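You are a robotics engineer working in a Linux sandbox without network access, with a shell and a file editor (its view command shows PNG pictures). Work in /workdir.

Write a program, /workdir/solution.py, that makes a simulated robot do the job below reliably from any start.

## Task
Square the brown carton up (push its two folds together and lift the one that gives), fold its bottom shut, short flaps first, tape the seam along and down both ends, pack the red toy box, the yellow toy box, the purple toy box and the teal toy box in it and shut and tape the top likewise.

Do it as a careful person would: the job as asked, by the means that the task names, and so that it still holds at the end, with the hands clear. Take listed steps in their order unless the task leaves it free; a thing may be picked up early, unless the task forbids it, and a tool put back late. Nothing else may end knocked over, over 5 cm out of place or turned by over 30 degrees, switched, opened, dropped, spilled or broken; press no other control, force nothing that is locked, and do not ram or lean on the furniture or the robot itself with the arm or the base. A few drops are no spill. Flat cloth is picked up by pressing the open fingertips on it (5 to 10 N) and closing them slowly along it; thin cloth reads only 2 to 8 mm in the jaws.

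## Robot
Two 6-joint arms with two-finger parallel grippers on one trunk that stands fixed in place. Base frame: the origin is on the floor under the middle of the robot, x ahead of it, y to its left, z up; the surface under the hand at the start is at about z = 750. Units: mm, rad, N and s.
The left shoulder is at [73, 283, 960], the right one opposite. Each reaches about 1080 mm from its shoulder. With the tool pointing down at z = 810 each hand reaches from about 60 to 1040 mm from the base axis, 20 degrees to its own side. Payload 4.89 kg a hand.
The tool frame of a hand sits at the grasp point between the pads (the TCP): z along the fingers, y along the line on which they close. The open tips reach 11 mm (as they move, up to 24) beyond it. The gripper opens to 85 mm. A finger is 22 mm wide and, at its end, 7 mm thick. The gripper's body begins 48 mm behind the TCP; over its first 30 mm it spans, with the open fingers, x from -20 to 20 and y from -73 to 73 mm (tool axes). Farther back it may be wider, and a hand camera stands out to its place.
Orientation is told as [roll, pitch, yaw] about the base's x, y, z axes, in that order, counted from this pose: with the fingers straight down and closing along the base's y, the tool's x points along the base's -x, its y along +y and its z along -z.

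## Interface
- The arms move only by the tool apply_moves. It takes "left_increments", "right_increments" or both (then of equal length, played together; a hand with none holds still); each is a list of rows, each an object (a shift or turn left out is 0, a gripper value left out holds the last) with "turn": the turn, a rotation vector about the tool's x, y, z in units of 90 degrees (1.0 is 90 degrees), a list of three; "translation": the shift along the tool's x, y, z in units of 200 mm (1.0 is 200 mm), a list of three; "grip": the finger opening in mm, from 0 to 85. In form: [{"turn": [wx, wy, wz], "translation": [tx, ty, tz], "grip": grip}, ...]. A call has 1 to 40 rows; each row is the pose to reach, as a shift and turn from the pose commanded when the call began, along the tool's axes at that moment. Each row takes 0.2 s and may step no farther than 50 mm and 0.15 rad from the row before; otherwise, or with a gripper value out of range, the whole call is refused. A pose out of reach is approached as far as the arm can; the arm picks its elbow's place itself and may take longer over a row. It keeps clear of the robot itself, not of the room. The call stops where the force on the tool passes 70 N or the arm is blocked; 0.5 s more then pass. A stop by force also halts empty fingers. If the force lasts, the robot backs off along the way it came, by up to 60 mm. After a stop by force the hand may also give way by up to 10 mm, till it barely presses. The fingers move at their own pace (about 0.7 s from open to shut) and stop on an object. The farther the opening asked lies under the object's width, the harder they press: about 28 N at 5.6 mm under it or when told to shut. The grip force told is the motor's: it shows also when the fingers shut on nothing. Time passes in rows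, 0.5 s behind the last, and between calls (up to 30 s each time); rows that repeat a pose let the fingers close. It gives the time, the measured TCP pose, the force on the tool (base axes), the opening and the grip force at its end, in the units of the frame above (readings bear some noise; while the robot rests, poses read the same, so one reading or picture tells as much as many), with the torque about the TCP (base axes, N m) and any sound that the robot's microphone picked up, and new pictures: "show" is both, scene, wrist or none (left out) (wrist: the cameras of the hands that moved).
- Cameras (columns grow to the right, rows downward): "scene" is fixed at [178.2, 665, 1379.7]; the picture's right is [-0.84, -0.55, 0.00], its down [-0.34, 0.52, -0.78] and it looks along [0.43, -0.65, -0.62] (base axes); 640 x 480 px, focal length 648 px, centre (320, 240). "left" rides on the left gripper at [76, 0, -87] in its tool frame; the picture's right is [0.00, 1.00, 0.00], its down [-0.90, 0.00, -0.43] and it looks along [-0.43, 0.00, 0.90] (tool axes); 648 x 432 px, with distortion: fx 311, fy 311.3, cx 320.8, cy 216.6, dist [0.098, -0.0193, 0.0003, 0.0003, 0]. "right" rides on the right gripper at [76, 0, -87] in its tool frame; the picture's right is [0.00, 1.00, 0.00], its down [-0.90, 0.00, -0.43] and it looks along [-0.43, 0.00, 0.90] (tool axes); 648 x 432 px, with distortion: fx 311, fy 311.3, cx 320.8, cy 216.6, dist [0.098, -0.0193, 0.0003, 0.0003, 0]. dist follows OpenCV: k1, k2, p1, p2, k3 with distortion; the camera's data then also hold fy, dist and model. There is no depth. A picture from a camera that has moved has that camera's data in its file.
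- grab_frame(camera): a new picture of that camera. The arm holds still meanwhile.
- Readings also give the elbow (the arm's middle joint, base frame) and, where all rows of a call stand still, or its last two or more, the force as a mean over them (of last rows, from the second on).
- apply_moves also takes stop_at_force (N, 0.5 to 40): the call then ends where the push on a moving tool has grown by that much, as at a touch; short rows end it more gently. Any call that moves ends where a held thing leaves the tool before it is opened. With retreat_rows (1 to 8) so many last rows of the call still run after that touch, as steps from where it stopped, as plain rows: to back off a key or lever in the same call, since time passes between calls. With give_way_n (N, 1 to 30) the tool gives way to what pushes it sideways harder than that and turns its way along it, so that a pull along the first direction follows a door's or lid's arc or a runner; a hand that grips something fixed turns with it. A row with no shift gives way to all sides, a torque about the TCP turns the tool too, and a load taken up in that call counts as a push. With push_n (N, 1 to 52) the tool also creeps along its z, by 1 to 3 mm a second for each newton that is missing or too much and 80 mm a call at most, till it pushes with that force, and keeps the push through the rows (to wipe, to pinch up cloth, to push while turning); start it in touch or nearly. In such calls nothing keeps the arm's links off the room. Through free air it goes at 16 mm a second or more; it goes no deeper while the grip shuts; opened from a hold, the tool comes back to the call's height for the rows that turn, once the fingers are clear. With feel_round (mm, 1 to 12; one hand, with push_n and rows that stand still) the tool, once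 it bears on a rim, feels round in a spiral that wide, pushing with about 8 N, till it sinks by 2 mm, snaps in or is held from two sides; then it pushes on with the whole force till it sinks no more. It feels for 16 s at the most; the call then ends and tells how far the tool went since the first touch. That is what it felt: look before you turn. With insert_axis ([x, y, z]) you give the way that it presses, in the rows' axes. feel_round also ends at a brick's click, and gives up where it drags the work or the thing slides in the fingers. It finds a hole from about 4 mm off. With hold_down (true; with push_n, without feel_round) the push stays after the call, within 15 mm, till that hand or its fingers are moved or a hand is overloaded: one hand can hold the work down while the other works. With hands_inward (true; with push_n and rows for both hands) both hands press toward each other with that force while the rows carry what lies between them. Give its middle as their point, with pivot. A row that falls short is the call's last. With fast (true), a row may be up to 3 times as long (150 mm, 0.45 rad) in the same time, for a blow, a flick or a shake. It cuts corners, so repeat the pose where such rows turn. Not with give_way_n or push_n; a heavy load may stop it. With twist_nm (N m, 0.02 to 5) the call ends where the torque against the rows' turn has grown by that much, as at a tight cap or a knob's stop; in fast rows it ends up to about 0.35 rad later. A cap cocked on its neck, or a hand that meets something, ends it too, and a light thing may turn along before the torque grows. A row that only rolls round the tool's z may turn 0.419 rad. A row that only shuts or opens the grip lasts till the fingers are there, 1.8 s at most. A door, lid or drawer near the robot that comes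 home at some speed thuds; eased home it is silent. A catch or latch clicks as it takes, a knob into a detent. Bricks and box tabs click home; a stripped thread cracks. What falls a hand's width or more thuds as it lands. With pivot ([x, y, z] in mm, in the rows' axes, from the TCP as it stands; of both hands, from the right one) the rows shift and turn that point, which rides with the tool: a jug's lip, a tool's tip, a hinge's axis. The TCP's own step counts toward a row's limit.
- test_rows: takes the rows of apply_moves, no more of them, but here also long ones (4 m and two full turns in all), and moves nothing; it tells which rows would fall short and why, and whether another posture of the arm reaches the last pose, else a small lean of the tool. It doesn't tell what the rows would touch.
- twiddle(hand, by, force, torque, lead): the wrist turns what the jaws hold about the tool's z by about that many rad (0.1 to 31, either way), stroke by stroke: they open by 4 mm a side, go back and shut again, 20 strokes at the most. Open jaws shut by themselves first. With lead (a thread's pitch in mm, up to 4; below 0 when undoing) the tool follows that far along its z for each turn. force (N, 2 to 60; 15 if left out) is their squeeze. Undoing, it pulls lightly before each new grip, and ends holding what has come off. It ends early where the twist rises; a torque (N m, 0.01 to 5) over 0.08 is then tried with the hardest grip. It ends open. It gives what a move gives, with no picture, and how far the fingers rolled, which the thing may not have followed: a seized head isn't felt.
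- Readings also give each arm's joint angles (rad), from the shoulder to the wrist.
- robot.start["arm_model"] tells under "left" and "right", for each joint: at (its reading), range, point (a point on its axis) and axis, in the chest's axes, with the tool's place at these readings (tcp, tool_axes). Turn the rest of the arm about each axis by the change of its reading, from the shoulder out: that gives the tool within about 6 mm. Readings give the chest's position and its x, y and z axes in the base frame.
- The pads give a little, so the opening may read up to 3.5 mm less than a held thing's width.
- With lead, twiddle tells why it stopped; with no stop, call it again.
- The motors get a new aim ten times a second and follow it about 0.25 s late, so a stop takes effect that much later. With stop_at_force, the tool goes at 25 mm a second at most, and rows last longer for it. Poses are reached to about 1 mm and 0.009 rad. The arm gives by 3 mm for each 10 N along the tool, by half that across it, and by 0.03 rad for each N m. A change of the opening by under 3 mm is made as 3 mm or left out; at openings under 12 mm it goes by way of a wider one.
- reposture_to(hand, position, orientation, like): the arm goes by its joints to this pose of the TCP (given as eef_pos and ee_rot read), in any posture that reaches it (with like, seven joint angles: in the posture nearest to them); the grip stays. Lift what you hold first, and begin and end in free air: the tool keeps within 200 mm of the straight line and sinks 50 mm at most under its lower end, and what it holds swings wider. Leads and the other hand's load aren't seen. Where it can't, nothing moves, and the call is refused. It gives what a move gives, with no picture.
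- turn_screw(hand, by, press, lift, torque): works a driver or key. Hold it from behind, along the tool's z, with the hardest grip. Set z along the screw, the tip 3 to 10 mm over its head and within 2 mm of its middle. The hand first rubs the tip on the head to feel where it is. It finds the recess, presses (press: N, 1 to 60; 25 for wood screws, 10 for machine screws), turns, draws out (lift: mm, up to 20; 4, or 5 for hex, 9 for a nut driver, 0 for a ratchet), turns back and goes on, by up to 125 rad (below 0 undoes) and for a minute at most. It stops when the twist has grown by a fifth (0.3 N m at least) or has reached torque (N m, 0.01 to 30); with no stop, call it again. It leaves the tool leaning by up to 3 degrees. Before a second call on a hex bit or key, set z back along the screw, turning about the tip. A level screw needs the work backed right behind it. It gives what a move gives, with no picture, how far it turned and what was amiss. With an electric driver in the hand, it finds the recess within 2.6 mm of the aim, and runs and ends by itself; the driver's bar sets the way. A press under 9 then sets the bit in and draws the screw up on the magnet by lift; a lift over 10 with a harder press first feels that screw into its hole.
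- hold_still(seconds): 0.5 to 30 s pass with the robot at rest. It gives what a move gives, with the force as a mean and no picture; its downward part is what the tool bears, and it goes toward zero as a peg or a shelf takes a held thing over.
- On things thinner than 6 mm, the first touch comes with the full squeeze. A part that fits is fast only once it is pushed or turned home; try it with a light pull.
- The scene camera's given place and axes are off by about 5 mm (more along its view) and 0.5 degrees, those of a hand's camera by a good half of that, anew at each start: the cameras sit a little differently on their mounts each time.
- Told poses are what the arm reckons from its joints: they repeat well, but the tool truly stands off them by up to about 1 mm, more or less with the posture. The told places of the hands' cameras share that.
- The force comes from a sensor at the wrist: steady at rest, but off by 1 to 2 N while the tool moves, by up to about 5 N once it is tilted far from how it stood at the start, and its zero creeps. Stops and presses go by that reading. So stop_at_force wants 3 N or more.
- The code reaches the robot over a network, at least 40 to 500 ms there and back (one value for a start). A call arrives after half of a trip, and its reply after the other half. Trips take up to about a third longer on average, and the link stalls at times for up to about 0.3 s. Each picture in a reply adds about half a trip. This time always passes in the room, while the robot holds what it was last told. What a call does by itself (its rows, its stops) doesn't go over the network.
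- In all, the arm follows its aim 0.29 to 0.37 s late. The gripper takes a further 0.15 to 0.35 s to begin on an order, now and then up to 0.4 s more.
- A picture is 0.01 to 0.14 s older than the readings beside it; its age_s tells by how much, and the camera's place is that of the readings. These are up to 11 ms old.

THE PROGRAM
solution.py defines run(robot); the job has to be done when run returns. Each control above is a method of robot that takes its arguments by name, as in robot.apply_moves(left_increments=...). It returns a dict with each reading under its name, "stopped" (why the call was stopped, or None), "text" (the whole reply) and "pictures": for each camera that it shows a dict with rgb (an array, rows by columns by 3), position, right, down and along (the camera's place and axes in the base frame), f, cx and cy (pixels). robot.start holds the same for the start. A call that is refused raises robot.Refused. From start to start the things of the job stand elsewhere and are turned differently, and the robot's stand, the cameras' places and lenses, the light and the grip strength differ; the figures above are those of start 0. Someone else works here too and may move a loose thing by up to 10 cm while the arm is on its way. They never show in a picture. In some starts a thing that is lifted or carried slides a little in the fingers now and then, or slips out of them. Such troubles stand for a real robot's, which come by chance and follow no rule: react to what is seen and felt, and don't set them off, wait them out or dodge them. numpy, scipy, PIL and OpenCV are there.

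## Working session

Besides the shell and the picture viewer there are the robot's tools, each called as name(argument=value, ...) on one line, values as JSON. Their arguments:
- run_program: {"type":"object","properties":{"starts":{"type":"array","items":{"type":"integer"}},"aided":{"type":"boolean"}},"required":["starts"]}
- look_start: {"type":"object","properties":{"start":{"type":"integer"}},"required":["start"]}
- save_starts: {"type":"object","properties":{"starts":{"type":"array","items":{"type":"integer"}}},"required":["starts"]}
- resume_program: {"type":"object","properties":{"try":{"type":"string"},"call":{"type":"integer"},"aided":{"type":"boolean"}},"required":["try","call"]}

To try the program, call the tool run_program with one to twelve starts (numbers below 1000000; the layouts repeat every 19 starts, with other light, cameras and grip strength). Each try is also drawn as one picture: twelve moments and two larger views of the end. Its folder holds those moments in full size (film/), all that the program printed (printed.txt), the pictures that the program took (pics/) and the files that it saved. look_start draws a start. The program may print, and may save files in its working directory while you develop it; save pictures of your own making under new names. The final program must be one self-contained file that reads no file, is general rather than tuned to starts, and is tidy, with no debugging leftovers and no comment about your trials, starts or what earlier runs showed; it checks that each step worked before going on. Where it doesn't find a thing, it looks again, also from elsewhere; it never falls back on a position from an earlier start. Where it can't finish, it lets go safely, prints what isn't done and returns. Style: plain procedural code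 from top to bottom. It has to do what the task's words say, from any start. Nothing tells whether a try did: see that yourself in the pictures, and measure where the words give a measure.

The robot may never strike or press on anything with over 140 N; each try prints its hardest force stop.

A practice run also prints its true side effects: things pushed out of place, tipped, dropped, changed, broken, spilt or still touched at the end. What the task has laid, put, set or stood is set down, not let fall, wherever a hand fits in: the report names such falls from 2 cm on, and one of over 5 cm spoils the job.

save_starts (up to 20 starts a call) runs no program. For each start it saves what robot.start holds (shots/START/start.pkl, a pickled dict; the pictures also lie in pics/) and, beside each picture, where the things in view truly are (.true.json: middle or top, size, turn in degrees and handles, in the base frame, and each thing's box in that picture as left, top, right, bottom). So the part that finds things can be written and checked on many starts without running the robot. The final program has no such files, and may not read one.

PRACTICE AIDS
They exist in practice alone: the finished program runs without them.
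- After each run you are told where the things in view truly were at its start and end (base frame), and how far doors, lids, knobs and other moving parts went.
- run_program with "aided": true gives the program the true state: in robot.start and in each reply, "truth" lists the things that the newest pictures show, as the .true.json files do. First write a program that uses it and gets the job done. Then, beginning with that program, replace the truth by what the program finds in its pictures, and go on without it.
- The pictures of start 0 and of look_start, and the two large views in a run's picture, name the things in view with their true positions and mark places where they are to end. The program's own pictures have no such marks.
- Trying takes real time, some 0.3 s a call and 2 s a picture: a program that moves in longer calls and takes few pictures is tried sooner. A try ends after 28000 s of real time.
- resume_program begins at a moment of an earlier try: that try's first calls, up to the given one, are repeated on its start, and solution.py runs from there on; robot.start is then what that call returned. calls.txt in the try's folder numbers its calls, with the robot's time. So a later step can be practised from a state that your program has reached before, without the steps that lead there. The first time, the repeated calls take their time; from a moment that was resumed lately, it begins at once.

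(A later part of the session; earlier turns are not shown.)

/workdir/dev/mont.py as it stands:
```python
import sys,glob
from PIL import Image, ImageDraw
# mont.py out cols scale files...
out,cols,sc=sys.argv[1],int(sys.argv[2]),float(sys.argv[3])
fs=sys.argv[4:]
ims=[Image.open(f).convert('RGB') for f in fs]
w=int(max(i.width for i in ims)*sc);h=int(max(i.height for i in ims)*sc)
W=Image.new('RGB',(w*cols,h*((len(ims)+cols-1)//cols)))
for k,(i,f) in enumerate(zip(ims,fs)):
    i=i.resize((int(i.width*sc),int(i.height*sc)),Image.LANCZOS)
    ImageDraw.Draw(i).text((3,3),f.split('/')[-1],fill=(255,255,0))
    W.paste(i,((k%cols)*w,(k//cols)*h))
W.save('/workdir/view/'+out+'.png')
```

View /workdir/runs/081_start155/film.png

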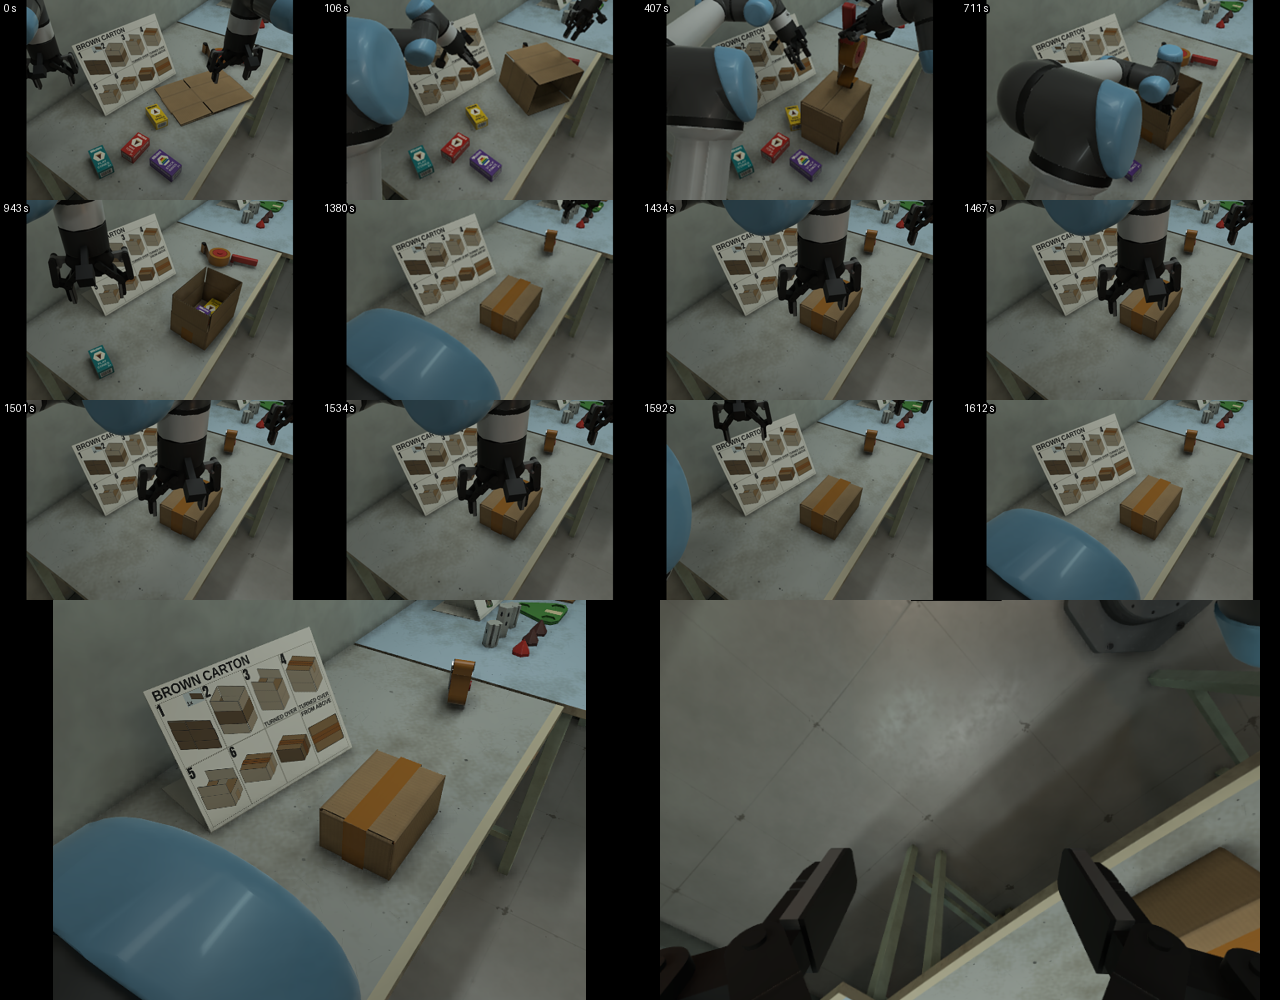

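```bash
cd /workdir; ls runs/081_start155/pics | grep png | tail -100 | tr '\n' ' '; sed -n 470,492p runs/081_start155/log.txt | cut -c1-200; cat src/b_see.py
```

```text
576_left.png 577_right.png 580_left.png 581_right.png 584_right.png 587_right.png 593_left.png 662_left.png 663_right.png 666_right.png 669_scene.png 670_left.png 671_right.png 673_scene.png 674_left.png 675_right.png 677_scene.png 678_left.png 679_right.png 681_scene.png 682_left.png 683_right.png 688_right.png 690_scene.png 691_left.png 692_right.png 694_scene.png 695_left.png 696_right.png 698_scene.png 699_left.png 700_right.png 702_scene.png 703_left.png 704_right.png 709_right.png 711_scene.png 712_left.png 713_right.png 715_scene.png 716_left.png 717_right.png 719_scene.png 720_left.png 721_right.png 723_scene.png 724_left.png 725_right.png 730_right.png 732_scene.png 733_left.png 734_right.png 736_scene.png 737_left.png 738_right.png 740_scene.png 741_left.png 742_right.png 744_scene.png 745_left.png 746_right.png 751_right.png 753_scene.png 754_left.png 755_right.png 757_scene.png 758_left.png 759_right.png 761_scene.png 762_left.png 763_right.png 765_scene.png 766_left.png 767_right.png 772_right.png 774_scene.png 775_left.png 776_right.png 778_scene.png 779_left.png 780_right.png 782_scene.png 783_left.png 784_right.png 786_scene.png 787_left.png 788_right.png 793_right.png 795_scene.png 796_left.png 797_right.png 799_scene.png 800_left.png 801_right.png 803_scene.png 804_left.png 805_right.png 807_scene.png 808_left.png 809_right.png #602 t1359  | L 320,580,1165 F1,0,-1 w85
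#604 t1364  | L 320,580,1120 F-0,0,-0 w85 | R 320,-580,1120 F-0,0,0 w0
#606 t1372 look at carton | L 504,-37,1002 F1,0,-1 w85 | R 786,-312,1002 F-2,1,2 w85
      carton 4 0.69/306 0.92/468 0.76/367 0.94/484 0.95/488
      lid 90 [91.4 91.4]
      tape 11111111111111111
==== #608 t1372 cpu83 tape its top
#610 t1379 look down | L 320,580,1120 F1,0,-0 w85 | R 891,-448,1059 F-0,0,0 w85
      found gun 0.40 1153,-538,-179 
#612 t1385 lookout | L 391,170,1154 F0,0,-0 w85 | R 392,-400,1155 F-0,-0,-0 w85
      found gun 0.00 - 
#616 t1389 lookout | L 632,150,1154 F1,0,-1 w85 | R 713,-380,1155 F-0,-0,-0 w85
      found gun 0.38 1151,-539,179 
#620 t1395 lookout | L 312,379,1154 F0,0,-1 w85 | R 392,-640,1155 F-0,-0,0 w85
      found gun 0.14 731,-980,170 
#624 t1399 lookout | L 332,20,1155 F1,0,-0 w85 | R 532,-330,1155 F0,-0,0 w85
      found gun 0.11 1170,-540,174 
TROUBLE the tape gun is nowhere to be seen
#628 t1402  | R 535,-330,1200 F-0,0,0 w85
#629 t1404  | L 333,20,1200 F0,1,-1 w85
#630 t1409  | L 321,579,1120 F1,0,-1 w85 | R 320,-580,1120 F0,0,0 w85
#631 t1413 look down | L 321,580,1120 F1,0,-1 w85 | R 891,-447,1059 F0,-0,-0 w85
      found gun 0.49 1160,-505,156 
# ---------------------------------------------------------------- shapes

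def block(low, high):
    return np.array(list(itertools.product(*zip(low, high))), float)


def disc(middle, radius):
    return np.array([middle + radius * heading(a) for a in range(0, 360, 15)])


def drum(x, y, radius):
    return np.vstack([disc(vec(x, y, z), radius) for z in (-24, 24)])


def turned(shape, axes):
    return [part @ axes.T for part in shape]


def hinge(out):
    """Middle of the upper flap's hinge on the carton's side `out`."""
    return out * 111.5 + 47 * Z if out[0] else out * 76.5 + 50.5 * Z


def carton_shape(short, far, near, legs):
    """Walls and flaps, the upper flaps folded by these angles; legs: it stands on its other flaps."""
    parts = [] if legs else [block((-112, -77, -53), (112, 77, -50))]
    for out, angle, width in ((X, short, 71), (-X, short, 71), (Y, far, 106), (-Y, near, 106)):
        top, along = hinge(out), np.cross(Z, out)
        foot = top * vec(1, 1, -1)
        edges = [(top, foot, width + 6), (top, top + 75 * (Z * cos(angle) - out * sin(angle)), width)]
        if legs:
            edges.append((foot, foot - 75 * Z, width))
        parts += [np.array([end + side * half * along for end in (a, b) for side in (-1, 1)]) for a, b, half in edges]
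    return parts


def tube_shape(angle):
    """The carton lying open on a long wall, about the middle of its walls."""
    slant = vec(77 * cos(angle), 0, 77 * sin(angle))
    ring = [-111 * X - slant, 111 * X - slant, 111 * X + slant, -111 * X + slant]
    return [np.array([p + y * Y for p in (ring[i - 1], ring[i]) for y in (-125, 125)]) for i in range(4)]


FLAT_SHAPE = [block((-185, -125.5, 0), (185, 125.5, 7))]
GUN_SHAPE = [disc(vec(31, 10, 27), 37), block((-153, -27, -15), (-34, -7, 15))]
TAPE_SHAPE = [drum(31, 10, 51), np.vstack([drum(139, -50, 12), drum(60, -33, 1)])]
LEAFLET_SLOPE = unit(vec(0, 136, 265))
LEAFLET_MIDDLE = -96 * Y + 150 * LEAFLET_SLOPE

# The ways in which a thing can rest, by the height of its middle; the usual one comes first.
FACE_DOWN, ON_EDGE = TABLE + 27, TABLE + 47
TOY_FORMS = {TABLE + 20: [block((-26, -48, -20), (26, 48, 20))],
             TABLE + 26: [block((-20, -48, -26), (20, 48, 26))],
             ON_EDGE: [block((-26, -20, -47), (26, 20, 49))]}
GUN_FORMS = {TABLE + 29: GUN_SHAPE,
             FACE_DOWN: turned([disc(vec(31, 10, -24), 37)[1:12], GUN_SHAPE[1]], rot(Y, -4) @ rot(X, 180)),
             ON_EDGE: turned([block((-153, -27, -17), (-28, -7, 16))], rot(Y, -7) @ rot(X, 90))}

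# hue from, hue to, least saturation
COLOURS = {"red": (-18, 13, 0.25), "yellow": (39, 60, 0.36), "purple": (245, 290, 0.2), "teal": (165, 198, 0.24),
           "card": (20, 39, 0.28), "tape": (18, 38, 0.6), "print": (20, 42, 0.16)}


# ---------------------------------------------------------------- seeing

def colour_cast(image):
    """The camera's colour of the grey that fills most of a wide view."""
    level = image.sum(2) + 1
    shares = image / level[..., None]
    lit = (level > np.percentile(level, 35)) & (level < 740)
    grey = np.median(shares[lit], 0)
    for _ in range(3):
        grey = np.median(shares[lit & (np.abs(shares - grey).max(2) < 0.02)], 0)
    return 3 * grey


def view_from(picture, camera):
    lens = np.array([[picture["f"], 0, picture["cx"]], [0, picture.get("fy", picture["f"]), picture["cy"]], [0, 0, 1]])
    image = np.asarray(picture["rgb"], np.float32)
    if picture.get("dist") is not None:
        image = cv2.undistort(image, lens, np.asarray(picture["dist"], float))
    image = cv2.GaussianBlur(image, (0, 0), 0.8)
    if camera not in state["casts"]:
        state["casts"][camera] = colour_cast(image)
    hue, saturation, value = cv2.split(cv2.cvtColor((image / state["casts"][camera]).astype(np.float32), cv2.COLOR_RGB2HSV))
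    value /= np.percentile(value, 70)
    axes = np.column_stack([picture["right"], picture["down"], picture["along"]])
    place = pose(picture["position"], axes) @ pose(state["mounts"].get(camera, np.zeros(3)))
    hidden = (value < 0.12) | ((value < 0.5) & (saturation < 0.25))
    return {"camera": place, "lens": lens, "hue": (hue + 60) % 360 - 60, "saturation": saturation, "value": value, "seen": ~hidden,
            "trust": 1 if camera in HANDS else 0.9}


def grab(camera):
    return view_from(state["robot"].grab_frame(camera=camera)["pictures"][camera], camera)


def pixels(view, points):
    rays = (points - view["camera"][:3, 3]) @ view["camera"][:3, :3] @ view["lens"].T
    return rays[..., :2] / np.maximum(rays[..., 2:], 10)


def point_at(view, pixel, height):
    ray = view["camera"][:3, :3] @ np.linalg.solve(view["lens"], [*pixel, 1])
    return view["camera"][:3, 3] + ray * (height - view["camera"][2, 3]) / min(ray[2], -0.05)


def coloured(view, colour, glare=False):
    """A colour's mask; glare: what is washed out by the light counts too."""
    low, high, pale = COLOURS[colour]
    mask = (view["hue"] > low) & (view["hue"] < high) & (view["saturation"] > pale * (0.42 if glare else 1))
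    return (mask & view["seen"]).astype(np.uint8)


def patches(view, colour, glare):
    """A colour's mask, with the print on the toy boxes filled in, and the middles of its largest patches."""
    mask = coloured(view, colour, glare)
    mask &= cv2.dilate(cv2.erode(mask, np.ones((2, 2), np.uint8)), np.ones((3, 3), np.uint8))
    count, labels, stats, middles = cv2.connectedComponentsWithStats(cv2.dilate(mask, np.ones((5, 5), np.uint8)))
    largest = [i for i in 1 + np.argsort(-stats[1:, cv2.CC_STAT_AREA])[:4] if stats[i, cv2.CC_STAT_AREA] > 150]
    if colour in TOYS:
        for i in largest:
            cv2.fillConvexPoly(mask, cv2.convexHull(cv2.findNonZero(mask * (labels == i))), 1)
    return mask, [middles[i] for i in largest]


def outline(view, frame, shape, corner, size):
    canvas = np.zeros(size[::-1], np.uint8)
    for part in shape:
        points = np.clip(pixels(view, carried(frame, part)) - corner, -2000, 2000)
        cv2.fillConvexPoly(canvas, cv2.convexHull(np.round(points * 16).astype(np.int32)), 255, cv2.LINE_AA, 4)
    return canvas


def match(view, mask, frame, shape):
    """How well a shape covers the mask, from 0 to 1; what is hidden or out of the picture counts a little against it."""
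    edge = 200
    size = (mask.shape[1] + 2 * edge, mask.shape[0] + 2 * edge)
    drawn = outline(view, frame, shape, (-edge, -edge), size) > 127
    inside = drawn[edge:-edge, edge:-edge]
    ring = cv2.dilate(inside.astype(np.uint8), np.ones((13, 13), np.uint8)) > 0
    shown = (inside & view["seen"]).sum()
    return (inside & (mask > 0)).sum() / (shown + (ring & ~inside & (mask > 0)).sum() + 0.6 * (drawn.sum() - shown) + 1)


def support(sights, frame, shape):
    """The pixels of the masks that a shape covers, less the others that it covers."""
    return sum(np.sum((outline(view, frame, shape, (0, 0), mask.shape[::-1]) > 127) * (2.0 * mask - view["seen"])) for view, mask in sights)


def fit(sights, model, start, steps):
    """Adjusts a model's numbers till its outline lies on the masks; sights: (view, mask) pairs.

    model(numbers) gives a frame and a shape. Tells the match and the numbers.
    """
    frame, shape = model(start)
    windows = []
    for view, mask in sights:
        spots = pixels(view, carried(frame, np.vstack(shape)))
        limit = np.array(mask.shape[::-1])
        low = np.clip(spots.min(0) - 60, 0, limit - 2).astype(int)
        high = np.clip(spots.max(0) + 60, low + 2, limit).astype(int)
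        weights = cv2.GaussianBlur((2.0 * mask - 1) * (view["seen"] | (mask > 0)), (0, 0), 1.2).astype(np.float32)
        windows.append((view, low, tuple(high - low), weights[low[1]:high[1], low[0]:high[0]].copy()))

    def cost(numbers):
        drawing = model(numbers)
        return -sum(float(np.vdot(outline(view, *drawing, low, size), weights)) for view, low, size, weights in windows)

    for scale in (1, 0.3):
        simplex = start + np.vstack([np.zeros(len(steps)), scale * np.diag(steps)])
        start = minimize(cost, start, method="Nelder-Mead", options={"initial_simplex": simplex, "xatol": 0.05, "fatol": 1e9, "maxfev": 250}).x
    return np.mean([match(view, mask, *model(start)) for view, mask in sights]), start


def refine(sights, frame, shape):
    """Shifts and turns a shape on the table till it fits; tells the match and the frame."""
    def model(numbers):
        return placed(*numbers[:2], frame[2, 3], numbers[2]), shape

    quality, numbers = fit(sights, model, np.r_[frame[:2, 3], bearing(frame[:3, 0])], (12, 12, 6))
    return quality, model(numbers)[0]


def find(view, colour, shape, height, yaws, anchors=(np.zeros(3),)):
    """The best place of a shape in a view, as (match, frame); anchors: the middles of its patches of colour."""
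    best = (0.0, None)
    for glare in (False, True):
        mask, middles = patches(view, colour, glare)
        for middle in middles:
            guesses = [placed(*(point_at(view, middle, height + anchor[2]) - rot(Z, yaw) @ anchor)[:2], height, yaw)
                       for anchor in anchors for yaw in yaws]
            quality, frame = refine([(view, mask)], max(guesses, key=lambda guess: support([(view, mask)], guess, shape)), shape)
            if quality > best[0] and 100 < frame[0, 3] < 1200 and abs(frame[1, 3]) < 1000:
                best = (quality, frame)
        if best[0] > 0.94:
            break
    return best


def looks(name):
    """A loose thing's colour and its forms."""
    return ("red", GUN_FORMS) if name == "gun" else (name, TOY_FORMS)


def toward_roll(view, handle):
    """The frame of the gun on its edge, given that of its handle; None if there is no roll of tape at either end."""
    ends = [handle, handle @ placed(-181, 0, 0, 180)]
    matches = [match(view, coloured(view, "tape"), end, turned(TAPE_SHAPE[:1], rot(X, 90))) for end in ends]
    return ends[np.argmax(matches)] if max(matches) > 0.3 else None


def find_loose(view, name):
    """Finds the gun or a toy box, which may rest on any side once it has fallen."""
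    colour, forms = looks(name)
    results = [(0, 0.0, None)]
    for height in list(forms)[:3 if name in state["fallen"] else 1]:
        shape = forms[height]
        yaws = range(0, 360, 8) if name == "gun" else range(0, 180, 15)
        quality, frame = find(view, colour, shape, height, yaws, [part.mean(0) for part in shape])
        if quality and (name, height) == ("gun", ON_EDGE):
            frame = toward_roll(view, frame)
        if frame is not None:
            results.append((support([(view, patches(view, colour, False)[0])], frame, shape) * (quality > 0.7), quality, frame))
    return max(results, key=lambda result: result[:2])[1:]


def find_leaflet(views):
    """The leaflet's frame, from its two rows of four brown drawings on white."""
    def on_sheet(spots):
        return np.array([x * X - 96 * Y + up * LEAFLET_SLOPE for x, up in spots])

    columns = (-156, -52, 52, 156)
    drawn = on_sheet([(x + dx, up) for x in columns for dx in (-25, 0, 25) for up in (55, 85, 190, 215, 235)])
    blank = on_sheet([(x, up) for x in range(-200, 201, 25) for up in (15, 140, 280)]
                     + [(x, up) for x in (-206, 206) for up in range(40, 260, 25)])

    def best_of(xs, ys, yaws, blur):
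        maps = [np.pad(cv2.GaussianBlur(coloured(view, "print") * 1.0, (0, 0), blur), 1) for view in views]
        places = np.array([(x, y, TABLE) for x in xs for y in ys])
        results = []
        for yaw in yaws:
            score = 0
            for view, brown in zip(views, maps):
                for spots, weight in ((drawn, 1), (blank, -1.5)):
                    at = np.round(pixels(view, places[:, None] + spots @ rot(Z, yaw).T)).astype(int) + 1
                    score += weight * brown[at[..., 1].clip(0, brown.shape[0] - 1), at[..., 0].clip(0, brown.shape[1] - 1)].mean(1)
            results.append((score.max(), *places[score.argmax(), :2], yaw))
        return max(results)

    _, x, y, yaw = best_of(range(500, 1150, 15), range(-500, 400, 15), range(-140, -9, 7), 3)
    near = np.arange(-18, 19, 3)
    quality, x, y, yaw = best_of(x + near, y + near, yaw + near / 3, 1.5)
    return quality, placed(x, y, TABLE, yaw)


def viewing(point, toward, tilt, distance):
    """The pose in which a hand's camera sees a point, well clear of the fingers, from this side and this far off."""
    axes = leaning(toward, tilt - 20, toward)
    return pose(point + distance * (toward * sin(tilt) + Z * cos(tilt)) - axes @ vec(76, 0, -87), axes)
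```

```bash
cd /workdir; python3 dev/mont.py out 2 1 runs/081_start155/pics/666_right.png runs/081_start155/pics/675_right.png; cat src/a_geo.py
```

```text
"""Square up a flat carton, tape its bottom, pack four toy boxes and tape its top.

Lengths are in mm and angles in degrees. Poses are 4 x 4 matrices in the base frame.
The carton's frame sits in the middle of its walls: x along the seam, from the left
end to the right one, y away from the robot, z up.
"""
import itertools
import re
from functools import partial

import cv2
import numpy as np
from scipy.optimize import minimize
from scipy.spatial import ConvexHull
from scipy.spatial.distance import cdist
from scipy.spatial.transform import Rotation

HANDS = ("left", "right")
X, Y, Z = np.eye(3)
TABLE = 750.0
TOOL_DOWN = np.diag([-1.0, 1.0, -1.0])
TOYS = ("red", "yellow", "purple", "teal")
NAMES = {"flat": "flat carton", "gun": "tape gun", "leaflet": "leaflet", **{toy: toy + " toy box" for toy in TOYS}}

state = {}


class Trouble(Exception):
    """A step did not work."""


# ---------------------------------------------------------------- geometry

def vec(*parts):
    return np.array(parts, float)


def unit(v):
    return np.asarray(v, float) / np.linalg.norm(v)


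def cos(angle):
    return np.cos(np.radians(angle))


def sin(angle):
    return np.sin(np.radians(angle))


def heading(angle):
    return vec(cos(angle), sin(angle), 0)


def bearing(v):
    return np.degrees(np.arctan2(v[1], v[0]))


def rot(axis, angle):
    return Rotation.from_rotvec(unit(axis) * np.radians(angle)).as_matrix()


def pose(point=(0, 0, 0), axes=np.eye(3)):
    result = np.eye(4)
    result[:3, :3] = axes
    result[:3, 3] = point
    return result


def placed(x, y, z, yaw):
    return pose((x, y, z), rot(Z, yaw))


def axes_from(z, x):
    """Axes with the given z, and with x as near to the given one as can be."""
    z = unit(z)
    x = unit(x - z * (x @ z))
    return np.column_stack([x, np.cross(z, x), z])


def shifted(start, shift):
    return pose(start[:3, 3] + shift, start[:3, :3])


def carried(frame, points):
    return np.asarray(points, float) @ frame[:3, :3].T + frame[:3, 3]


def apart(a, b):
    """Distance and angle between two poses."""
    angle = Rotation.from_matrix(a[:3, :3].T @ b[:3, :3]).magnitude()
    return np.linalg.norm(b[:3, 3] - a[:3, 3]), np.degrees(angle)


def between(a, b, part):
    turn = Rotation.from_matrix(a[:3, :3].T @ b[:3, :3]).as_rotvec()
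    axes = a[:3, :3] @ Rotation.from_rotvec(part * turn).as_matrix()
    return pose(a[:3, 3] + part * (b[:3, 3] - a[:3, 3]), axes)


def leaning(toward, tilt, camera):
    """Axes of a tool that points down, its wrist tilted toward one side."""
    return axes_from(-Z * cos(tilt) - toward * sin(tilt), camera)


def tip_reach(opening):
    return np.sqrt(57.0 ** 2 - (opening / 2 - 6) ** 2) - 32.8


def touching(point, normal, axes, opening=0, finger=0):
    """Tool pose in which a fingertip meets a surface; finger -1 or 1 names one of the open pair."""
    half = vec(11, 3.5 if finger else 7, 0)
    middle = vec(0, finger * (opening / 2 + 3.5), tip_reach(opening))
    return pose(point - axes @ (middle - half * np.clip(4 * normal @ axes, -1, 1)), axes)


# ---------------------------------------------------------------- moving

def measured(hand):
    reply = state["reply"]
    return pose(reply[hand + "_eef_pos"], Rotation.from_euler("xyz", reply[hand + "_ee_rot"]).as_matrix() @ TOOL_DOWN)


def force(hand):
    reply = state["reply"]
    return np.array(reply.get(hand + "_mean force") or reply[hand + "_contact_force"], float)


def opening(hand):
    return state["reply"][hand + "_grip_width"]


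def rows_through(ways, step, turn):
    """Cuts the hands' lists of poses into short rows that keep in step with each other."""
    legs = max(len(way) for way in ways.values())
    ways = {hand: [state[hand]] + way + way[-1:] * (legs - len(way)) for hand, way in ways.items()}
    rows = []
    for leg in range(legs):
        spans = [apart(way[leg], way[leg + 1]) for way in ways.values()]
        count = max(1, int(np.ceil(max(max(d / step, a / turn) for d, a in spans) - 1e-6)))
        for i in range(1, count + 1):
            rows.append({hand: between(way[leg], way[leg + 1], i / count) for hand, way in ways.items()})
    return rows


def increment(hand, target, grip):
    change = np.linalg.inv(state[hand]) @ target
    row = {"translation": (change[:3, 3] / 200).tolist(),
           "turn": (Rotation.from_matrix(change[:3, :3]).as_rotvec() / (np.pi / 2)).tolist()}
    return row if grip is None else dict(row, grip=float(grip))


def move(left=None, right=None, grips=(None, None), step=40.0, turn=7.5, rest=0, gently=False, **options):
    """Leads the hands through poses, one or a list for each; gently: they are not to meet anything hard."""
    tag = state["tag"] = options.pop("tag", "")  #D
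    if gently:
        options["stop_at_force"] = 28
    grips = dict(zip(HANDS, grips))
    ways = {}
    for hand, way in zip(HANDS, (left, right)):
        if way is not None or grips[hand] is not None:
            ways[hand] = way if isinstance(way, list) else [state[hand] if way is None else way]
    rows = rows_through(ways, step, turn)
    rows += rows[-1:] * rest
    state["views"] = state["way back"] = None
    stops, passed = 0, [{hand: state[hand] for hand in ways}]
    while rows:
        count = min(len(rows), 40, int(160 / turn))
        calls = {hand + "_increments": [increment(hand, row[hand], grips[hand]) for row in rows[:count]] for hand in ways}
        reply = state["reply"] = state["robot"].apply_moves(**calls, **options)
        state["heard"] += reply["text"].partition("heard: ")[2].split("\n")[0] + " "
        state.update(rows[count - 1])
        stopped = reply["stopped"] or reply["text"].partition("out of reach")[2]
        if stopped:
            count = min(count, int((re.findall(r"row (\d+)", stopped) or [count])[0]))
            state.update({hand: measured(hand) for hand in (HANDS if "measured one" in stopped else ways)})
        report(tag, ways, count == len(rows))  #D
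        check_hold()
        stops, passed = stops + bool(stopped), passed + rows[:count - 1]
        short_by, hand = max((apart(state[hand], rows[count - 1][hand])[0], hand) for hand in ways)
        if "left the tool" in stopped and stops < 9:
            count -= 1
        elif reply["stopped"]:
            raise Trouble("an arm met something")
        elif short_by > 15 or stops > 4:
            state["barred"][hand].append(rows[count - 1][hand])
            state["way back"] = {hand: [row[hand] for row in passed[:-4:-1]] for hand in ways}
            raise Trouble("the %s arm does not reach its way" % hand)
        rows = rows[count:]
        if rows:
            rows = rows_through({hand: [rows[0][hand]] for hand in ways}, step, turn) + rows[1:]


def take_hold(name, width, grasp):
    """Notes what the fingers have shut on; grasp: the tool in the thing's frame."""
    hand = hand_for(name)
    if abs(opening(hand) - width) > 5:
        move_hand(hand, None, grip=width + 25, rest=3, tag="missed")
        raise Trouble("the fingers missed the %s" % NAMES[name])
    state["held"] = {"hand": hand, "name": name, "width": width, "grasp": grasp, "from": state["places"].pop(name)}


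def check_hold():
    held = state["held"]
    if held and opening(held["hand"]) < held["width"] - 5:
        state["held"], state["fallen"][held["name"]] = None, state[held["hand"]]
        raise Trouble("the %s slipped out of the fingers" % NAMES[held["name"]])


def move_hand(hand, way, grip=None, **options):
    move(**{hand: way}, grips=[grip if other == hand else None for other in HANDS], **options)


def hand_for(name):
    return "right" if name == "gun" else "left"


def hand_at(out):
    return "right" if out[0] > 0 else "left"


def move_at(box, out, way, **options):
    """Leads the hand at one end of the carton through poses in the carton's frame."""
    move_hand(hand_at(out), [box @ p for p in way], **options)


def move_both(frame, pairs, **options):
    """Leads both hands through pairs of poses that are given in a thing's frame."""
    move([frame @ pair[0] for pair in pairs], [frame @ pair[1] for pair in pairs], **options)


def feel(hand, start, way, push, reach):
    """Steps along a way, from where the hand is free, till it pushes with this force; tells how far from the start that was."""
    for depth in (0, -8, -16, -24):
        move_hand(hand, shifted(start, depth * way), step=15, rest=3, tag="free")
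        if -force(hand) @ way < 7:
            break
    state["free force"], felt = force(hand), 0.0
    while felt < push - 0.6:
        depth += np.clip((push - felt) * 0.3, 0.6, 3) if way[2] else np.clip((push - felt) * 1.2, 1, 5)
        if depth > reach:
            raise Trouble("the %s hand did not meet what it felt for" % hand)
        move_hand(hand, shifted(start, depth * way), rest=2, tag=None)
        felt = (state["free force"] - force(hand)) @ way
    log("      felt %.1f at %.1f" % (felt, depth))  #D
    return depth


def raised(hand, target, other, height, upright):
    """A pose over the target. Where the arm does not reach so far, it is drawn toward the way's other end or the shoulder."""
    axes = axes_from(-Z, target[:3, 0]) if upright else target[:3, :3]
    result = pose(target[:3, 3] + Z * max(0, height - target[2, 3]), axes)
    while np.linalg.norm(arm_plane(hand, result)[3]) > 800:
        along, inward = [heading(bearing(point - result[:3, 3])) for point in (other[:3, 3], shoulder(hand))]
        result = shifted(result, 8 * (along if along @ inward > 0.5 else inward))
    return result


def across(hand, start, end, count, bow):
    """Poses on the way to `end` on which the last joint turns evenly; bow: they swing round the shoulder."""
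    first, last = twist(hand, start), twist(hand, end)
    spokes = [(bearing(v), np.linalg.norm(v[:2])) for v in (start[:3, 3] - shoulder(hand), end[:3, 3] - shoulder(hand))]
    way = []
    for part in np.arange(1, count) / count:
        step = between(start, twisted(hand, end, first), part)
        if bow:
            angle, radius = vec(1 - part, part) @ spokes
            step[:2, 3] = (shoulder(hand) + radius * heading(angle))[:2]
        way.append(twisted(hand, step, first + part * (last - first)))
    return way + [end]


def resting(hand):
    return pose((320, 580 if hand == "left" else -580, 1120), TOOL_DOWN)


def room_with(poses, things):
    """The room with the hands in these poses, or where they are, and with what they hold."""
    left, right = [poses.get(hand, state[hand]) for hand in HANDS]
    return room_at(left, right, things, gun_held_at(right))


def way_room(ways):
    """The least room that the arms have on these ways."""
    things = obstacles()
    return min(room_with(row, things) for row in rows_through(ways, 50, 12))


def route_to(hand, target, height, upright, detour, bow):
    """A way up, across and down; detour: it leads by the hand's place of rest."""
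    if sum(apart(state[hand], target)) < 30:
        return [target]
    start, end = raised(hand, state[hand], target, height, upright), raised(hand, target, state[hand], height, upright)
    if detour:
        return [start] + across(hand, start, resting(hand), 2, bow) + across(hand, resting(hand), end, 2, bow) + [target]
    return [start] + across(hand, start, end, 4, bow) + [target]


def travel(left=None, right=None, height=1070, **options):
    """Takes the hands to these poses by the plainest route that leaves room."""
    targets = {hand: target for hand, target in zip(HANDS, (left, right)) if target is not None}
    here, there = room_with({}, obstacles()), room_with(targets, obstacles())
    if there < min(-55, here - 5):
        raise Trouble("the arms have no room where they are to go")
    enough, routes = min(8, here - 2, there - 2), []
    for more, upright, detours, bow in itertools.product((0, 70), (False, True), ((), ("left",), ("right",), HANDS), (False, True)):
        if set(detours) <= set(targets):
            route = {hand: route_to(hand, target, height + more, upright, hand in detours, bow) for hand, target in targets.items()}
            routes.append((way_room(route), route))
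            if routes[-1][0] >= enough:
                break
    log("      route %d room %.0f of %.0f %s" % (len(routes), max(r[0] for r in routes), enough, options.get("tag"))) if len(routes) > 2 or routes[-1][0] < 8 else 0  #D
    move(**max(routes, key=lambda option: round(option[0]))[1], **options)
```

View /workdir/view/out.png

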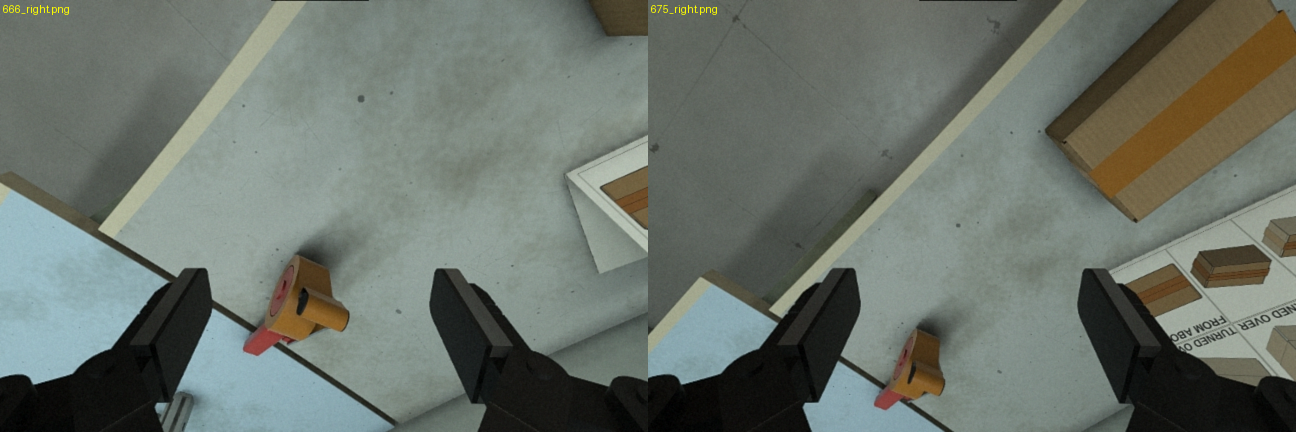

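```bash
cd /workdir; for s in 136 174 149; do echo == $s; grep -n "TROUBLE" runs/081_start$s/log.txt; done; grep -h "      tape" runs/081*/log.txt | sort | uniq -c; grep -h "in hand" runs/081*/log.txt | sort | uniq -c; cat src/e_plan.py
```

```text
== 136
323:TROUBLE the purple toy box slipped out of the fingers
357:TROUBLE an arm met something
370:TROUBLE an arm met something
383:TROUBLE an arm met something
== 174
449:TROUBLE the right arm does not reach its way
== 149
445:TROUBLE the right hand did not meet what it felt for
      1       tape 00000000000001111
      1       tape 00001111111111111
      8       tape 00011000000001000
     13       tape 00011000000011000
      2       tape 00011000001111000
      1       tape 00011000011111000
      1       tape 00011100000011000
      1       tape 00011110011111000
     24       tape 11111111111111111
      1       in hand 0.82
      1       in hand 0.83
      5       in hand 0.84
      6       in hand 0.85
      5       in hand 0.86
     12       in hand 0.87
      7       in hand 0.88
      8       in hand 0.89
      1       in hand 0.90
      2       in hand 0.91
# ---------------------------------------------------------------- choosing places

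LYING, STANDING, UPRIGHT = TABLE + 78, TABLE + 126, TABLE + 53
BLOCKS = {"leaflet": [(pose(LEAFLET_MIDDLE, axes_from(LEAFLET_SLOPE, X)), vec(210, 4, 152))],
          "gun": [(pose(45 * X), vec(110, 62, 29)), (pose((-93, -17, 0)), vec(62, 12, 18))]}


def at_height(frame, height):
    return shifted(frame, Z * (height - frame[2, 3]))


def facing(box):
    """The same carton with its x axis toward the robot's right."""
    return box @ pose(axes=rot(Z, 180 if box[1, 0] > 0 else 0))


def obstacles(without=None, box=None):
    """The table and the things on it, as (frame, half size); the carton only if its frame is given."""
    places = {name: frame for name, frame in state["places"].items() if name != without}
    things = [(frame @ part, half) for name, frame in places.items() for part, half in BLOCKS.get(name, [])]
    things += [(frame, TOY_FORMS[frame[2, 3]][0].max(0)) for name, frame in places.items() if name in TOYS]
    if box is not None:
        things.append((box, vec(113, 128, 78) if box[2, 3] == LYING else vec(113, 78, 128)))
    return [(pose((600, 0, TABLE - 50)), vec(330, 900, 50))] + things


def known_table():
    """The sides of the area between the things, where the table is sure to be."""
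    corners = [carried(frame, block(-half, half)) for frame, half in obstacles()[1:]]
    return ConvexHull(np.vstack(corners + [carried(state["places"]["flat"], FLAT_SHAPE[0])])[:, :2]).equations


def ground_room(box, depth, length=113):
    """The room on the table round a carton of this half depth and half length."""
    corners = block((-length, -depth, 0), (length, depth, 0))[::2]
    rim = np.vstack([np.linspace(a, b, 10) for a, b in itertools.combinations(corners, 2)])
    rim = np.c_[carried(at_height(box, TABLE + 15), rim), np.zeros(len(rim))]
    return min(gap_to_block(rim, *thing) + 10 for thing in obstacles()[1:])


def table_room(box):
    """The room that is left till the carton's walls stand out over the known table."""
    feet = carried(box, block((-113, -78, 0), (113, 78, 0)))[:, :2]
    return 30 - 2 * (feet @ state["table"][:, :2].T + state["table"][:, 2]).max()


def squaring_room(flat):
    """The room for the flat carton, for the fingertips beside its folds and for the tube that it becomes."""
    flat = facing(flat)
    fold, tube = flat @ pose(-185 * X), at_height(flat @ pose((SLIDE - 75) * X), LYING)
    yield min(ground_room(flat, 126, 185), ground_room(flat, 9, 215) - 21)
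    yield min(ground_room(tube, 126), table_room(tube))
    for left, right in ((backstop(0), fold_pusher(0)), (backstop(0, 90), fold_pusher(90)), (backstop(0, 30), corner_fork(30, 14, 70)),
                        (backstop(SLIDE, 104), corner_fork(90, SLIDE + 30, 90))):
        yield room_at(fold @ left, fold @ right, obstacles()[1:])
    yield best_roll(tube, tube, 0)[0]


def best_roll(start, end, quarter):
    """The hands' first roll that leaves most room for a turn of the carton, as (room, roll)."""
    def room(roll):
        pairs = [[box @ p for p in pair] for box, angle in ((start, roll), (end, roll + quarter)) for pair in (clamp(angle, 135), beside(angle))]
        return least((room_at(*pair, things) for pair in pairs), -20)

    things = obstacles()
    rolls = (-35, -45, -25, -55) if quarter else (15, 0, 30, -15, 45, -30)
    return max(((room(roll), roll) for roll in rolls), key=lambda option: option[0])


def rolled(box):
    """The carton's frame after a quarter roll."""
    if box[2, 3] != LYING:
        return at_height(box, LYING)
    return at_height(box, UPRIGHT if STANDING in state["taped"] else STANDING)


def rolling_room(box):
    """The room for the flaps to swing past the things and the shoulders, and for the hands."""
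    box = facing(box)
    yield ground_room(box, 130)
    yield gap_to_block(np.array([(*shoulder(hand), 205) for hand in HANDS]), box, vec(113, 150, 150))
    yield best_roll(box, rolled(box), 90)[0]
    if box[2, 3] == STANDING:
        yield best_roll(rolled(box), rolled(rolled(box)), 90)[0]


def gun_room(box):
    """The room to take the gun up and to put it back in its place."""
    yield ground_room(box, 80)
    for gun in (state["places"]["gun"], state.get("gun's place")):
        if gun is not None:
            arm = arm_at("right", gun @ gun_grasp(gun_tilt(gun)), moved_balls(gun, GUN_BALLS))[0]
            yield gap_to_block(arm, *obstacles(box=box)[-1]) + 10


def closing_room(box):
    yield ground_room(box, 80)
    for ahead in (True, False):
        yield best_hold(box, ahead)[0]
    box = facing(box)
    out = near_end(box)
    for pair in ((over_short_flap(out), over_short_flap(-out)), (on_both_short_flaps(out, 90), on_long_flap(-out, 1, 0)),
                 (on_long_flap(out, -1, 0, 40), on_long_flap(-out, 1, 87))):
        left, right = pair if out[0] < 0 else pair[::-1]
        yield room_at(box @ left, box @ right, obstacles())
    yield from gun_room(box)


def packing_room(box):
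    """The room to reach into the carton, and to take the toy boxes up beside it."""
    yield ground_room(box, 80)
    for end, height in itertools.product((-1, 1), (0, 240)):
        yield room_at(box @ in_carton(33, height, end), resting("right"), obstacles()[1:]) + 10
    for colour in set(TOYS) & set(state["places"]):
        grasp = state["places"][colour] @ toy_grasp(best_grasp(colour, box))
        yield gap_to_block(arm_at("left", grasp)[0], *obstacles(box=box)[-1]) + 8


def least(rooms, floor):
    """The least of these rooms, 45 at the most; the rest are not worked out once one is under the floor."""
    result = 45
    for room in rooms:
        result = min(result, room)
        if result <= floor:
            break
    return result


def carrying_room(box, place):
    box, place = facing(box), facing(place)
    if box[2, 3] == TABLE:
        yield ground_room(between(box, place, 0.5), 126, 185) + 10
        yield min(room_at(*[frame @ p for p in on_flat(50)], obstacles()) for frame in (box, place))
    else:
        yield ground_room(between(box, place, 0.5), 130 if box[2, 3] == LYING else 80) + 20
        yield best_roll(box, place, 0)[0] + 10


def best_place(rooms, yaws, enough=22):
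    """Where the carton is to stand for the next step: where it is, unless another place leaves much more room."""
    box = state["box"]
    here = [box, box @ pose(axes=rot(Z, 180))]
    most, best = max(((least(rooms(place), -99), place) for place in here), key=lambda option: option[0])
    log("      here %.0f" % most)  #D
    if most >= enough:
        return best
    most, (x, y) = most + 5, state["centre"]
    for steps in (range(-180, 181, 20), range(-14, 15, 7)):
        shifts = sorted(itertools.product(steps, repeat=2), key=lambda shift: np.hypot(*shift))
        for (dx, dy), yaw in itertools.product(shifts, yaws):
            place = placed(x + dx, y + dy, box[2, 3], yaw)
            room = least(itertools.chain([table_room(place)], rooms(place), carrying_room(box, place)), most)
            if room > most:
                most, best = room + 1, place
        (x, y), yaws = best[:2, 3], bearing(best[:3, 0]) + vec(0, -6, 6)
    log("      best %.0f" % most, best[:3, 3], "%.0f" % bearing(best[:3, 0]))  #D
    return best
```

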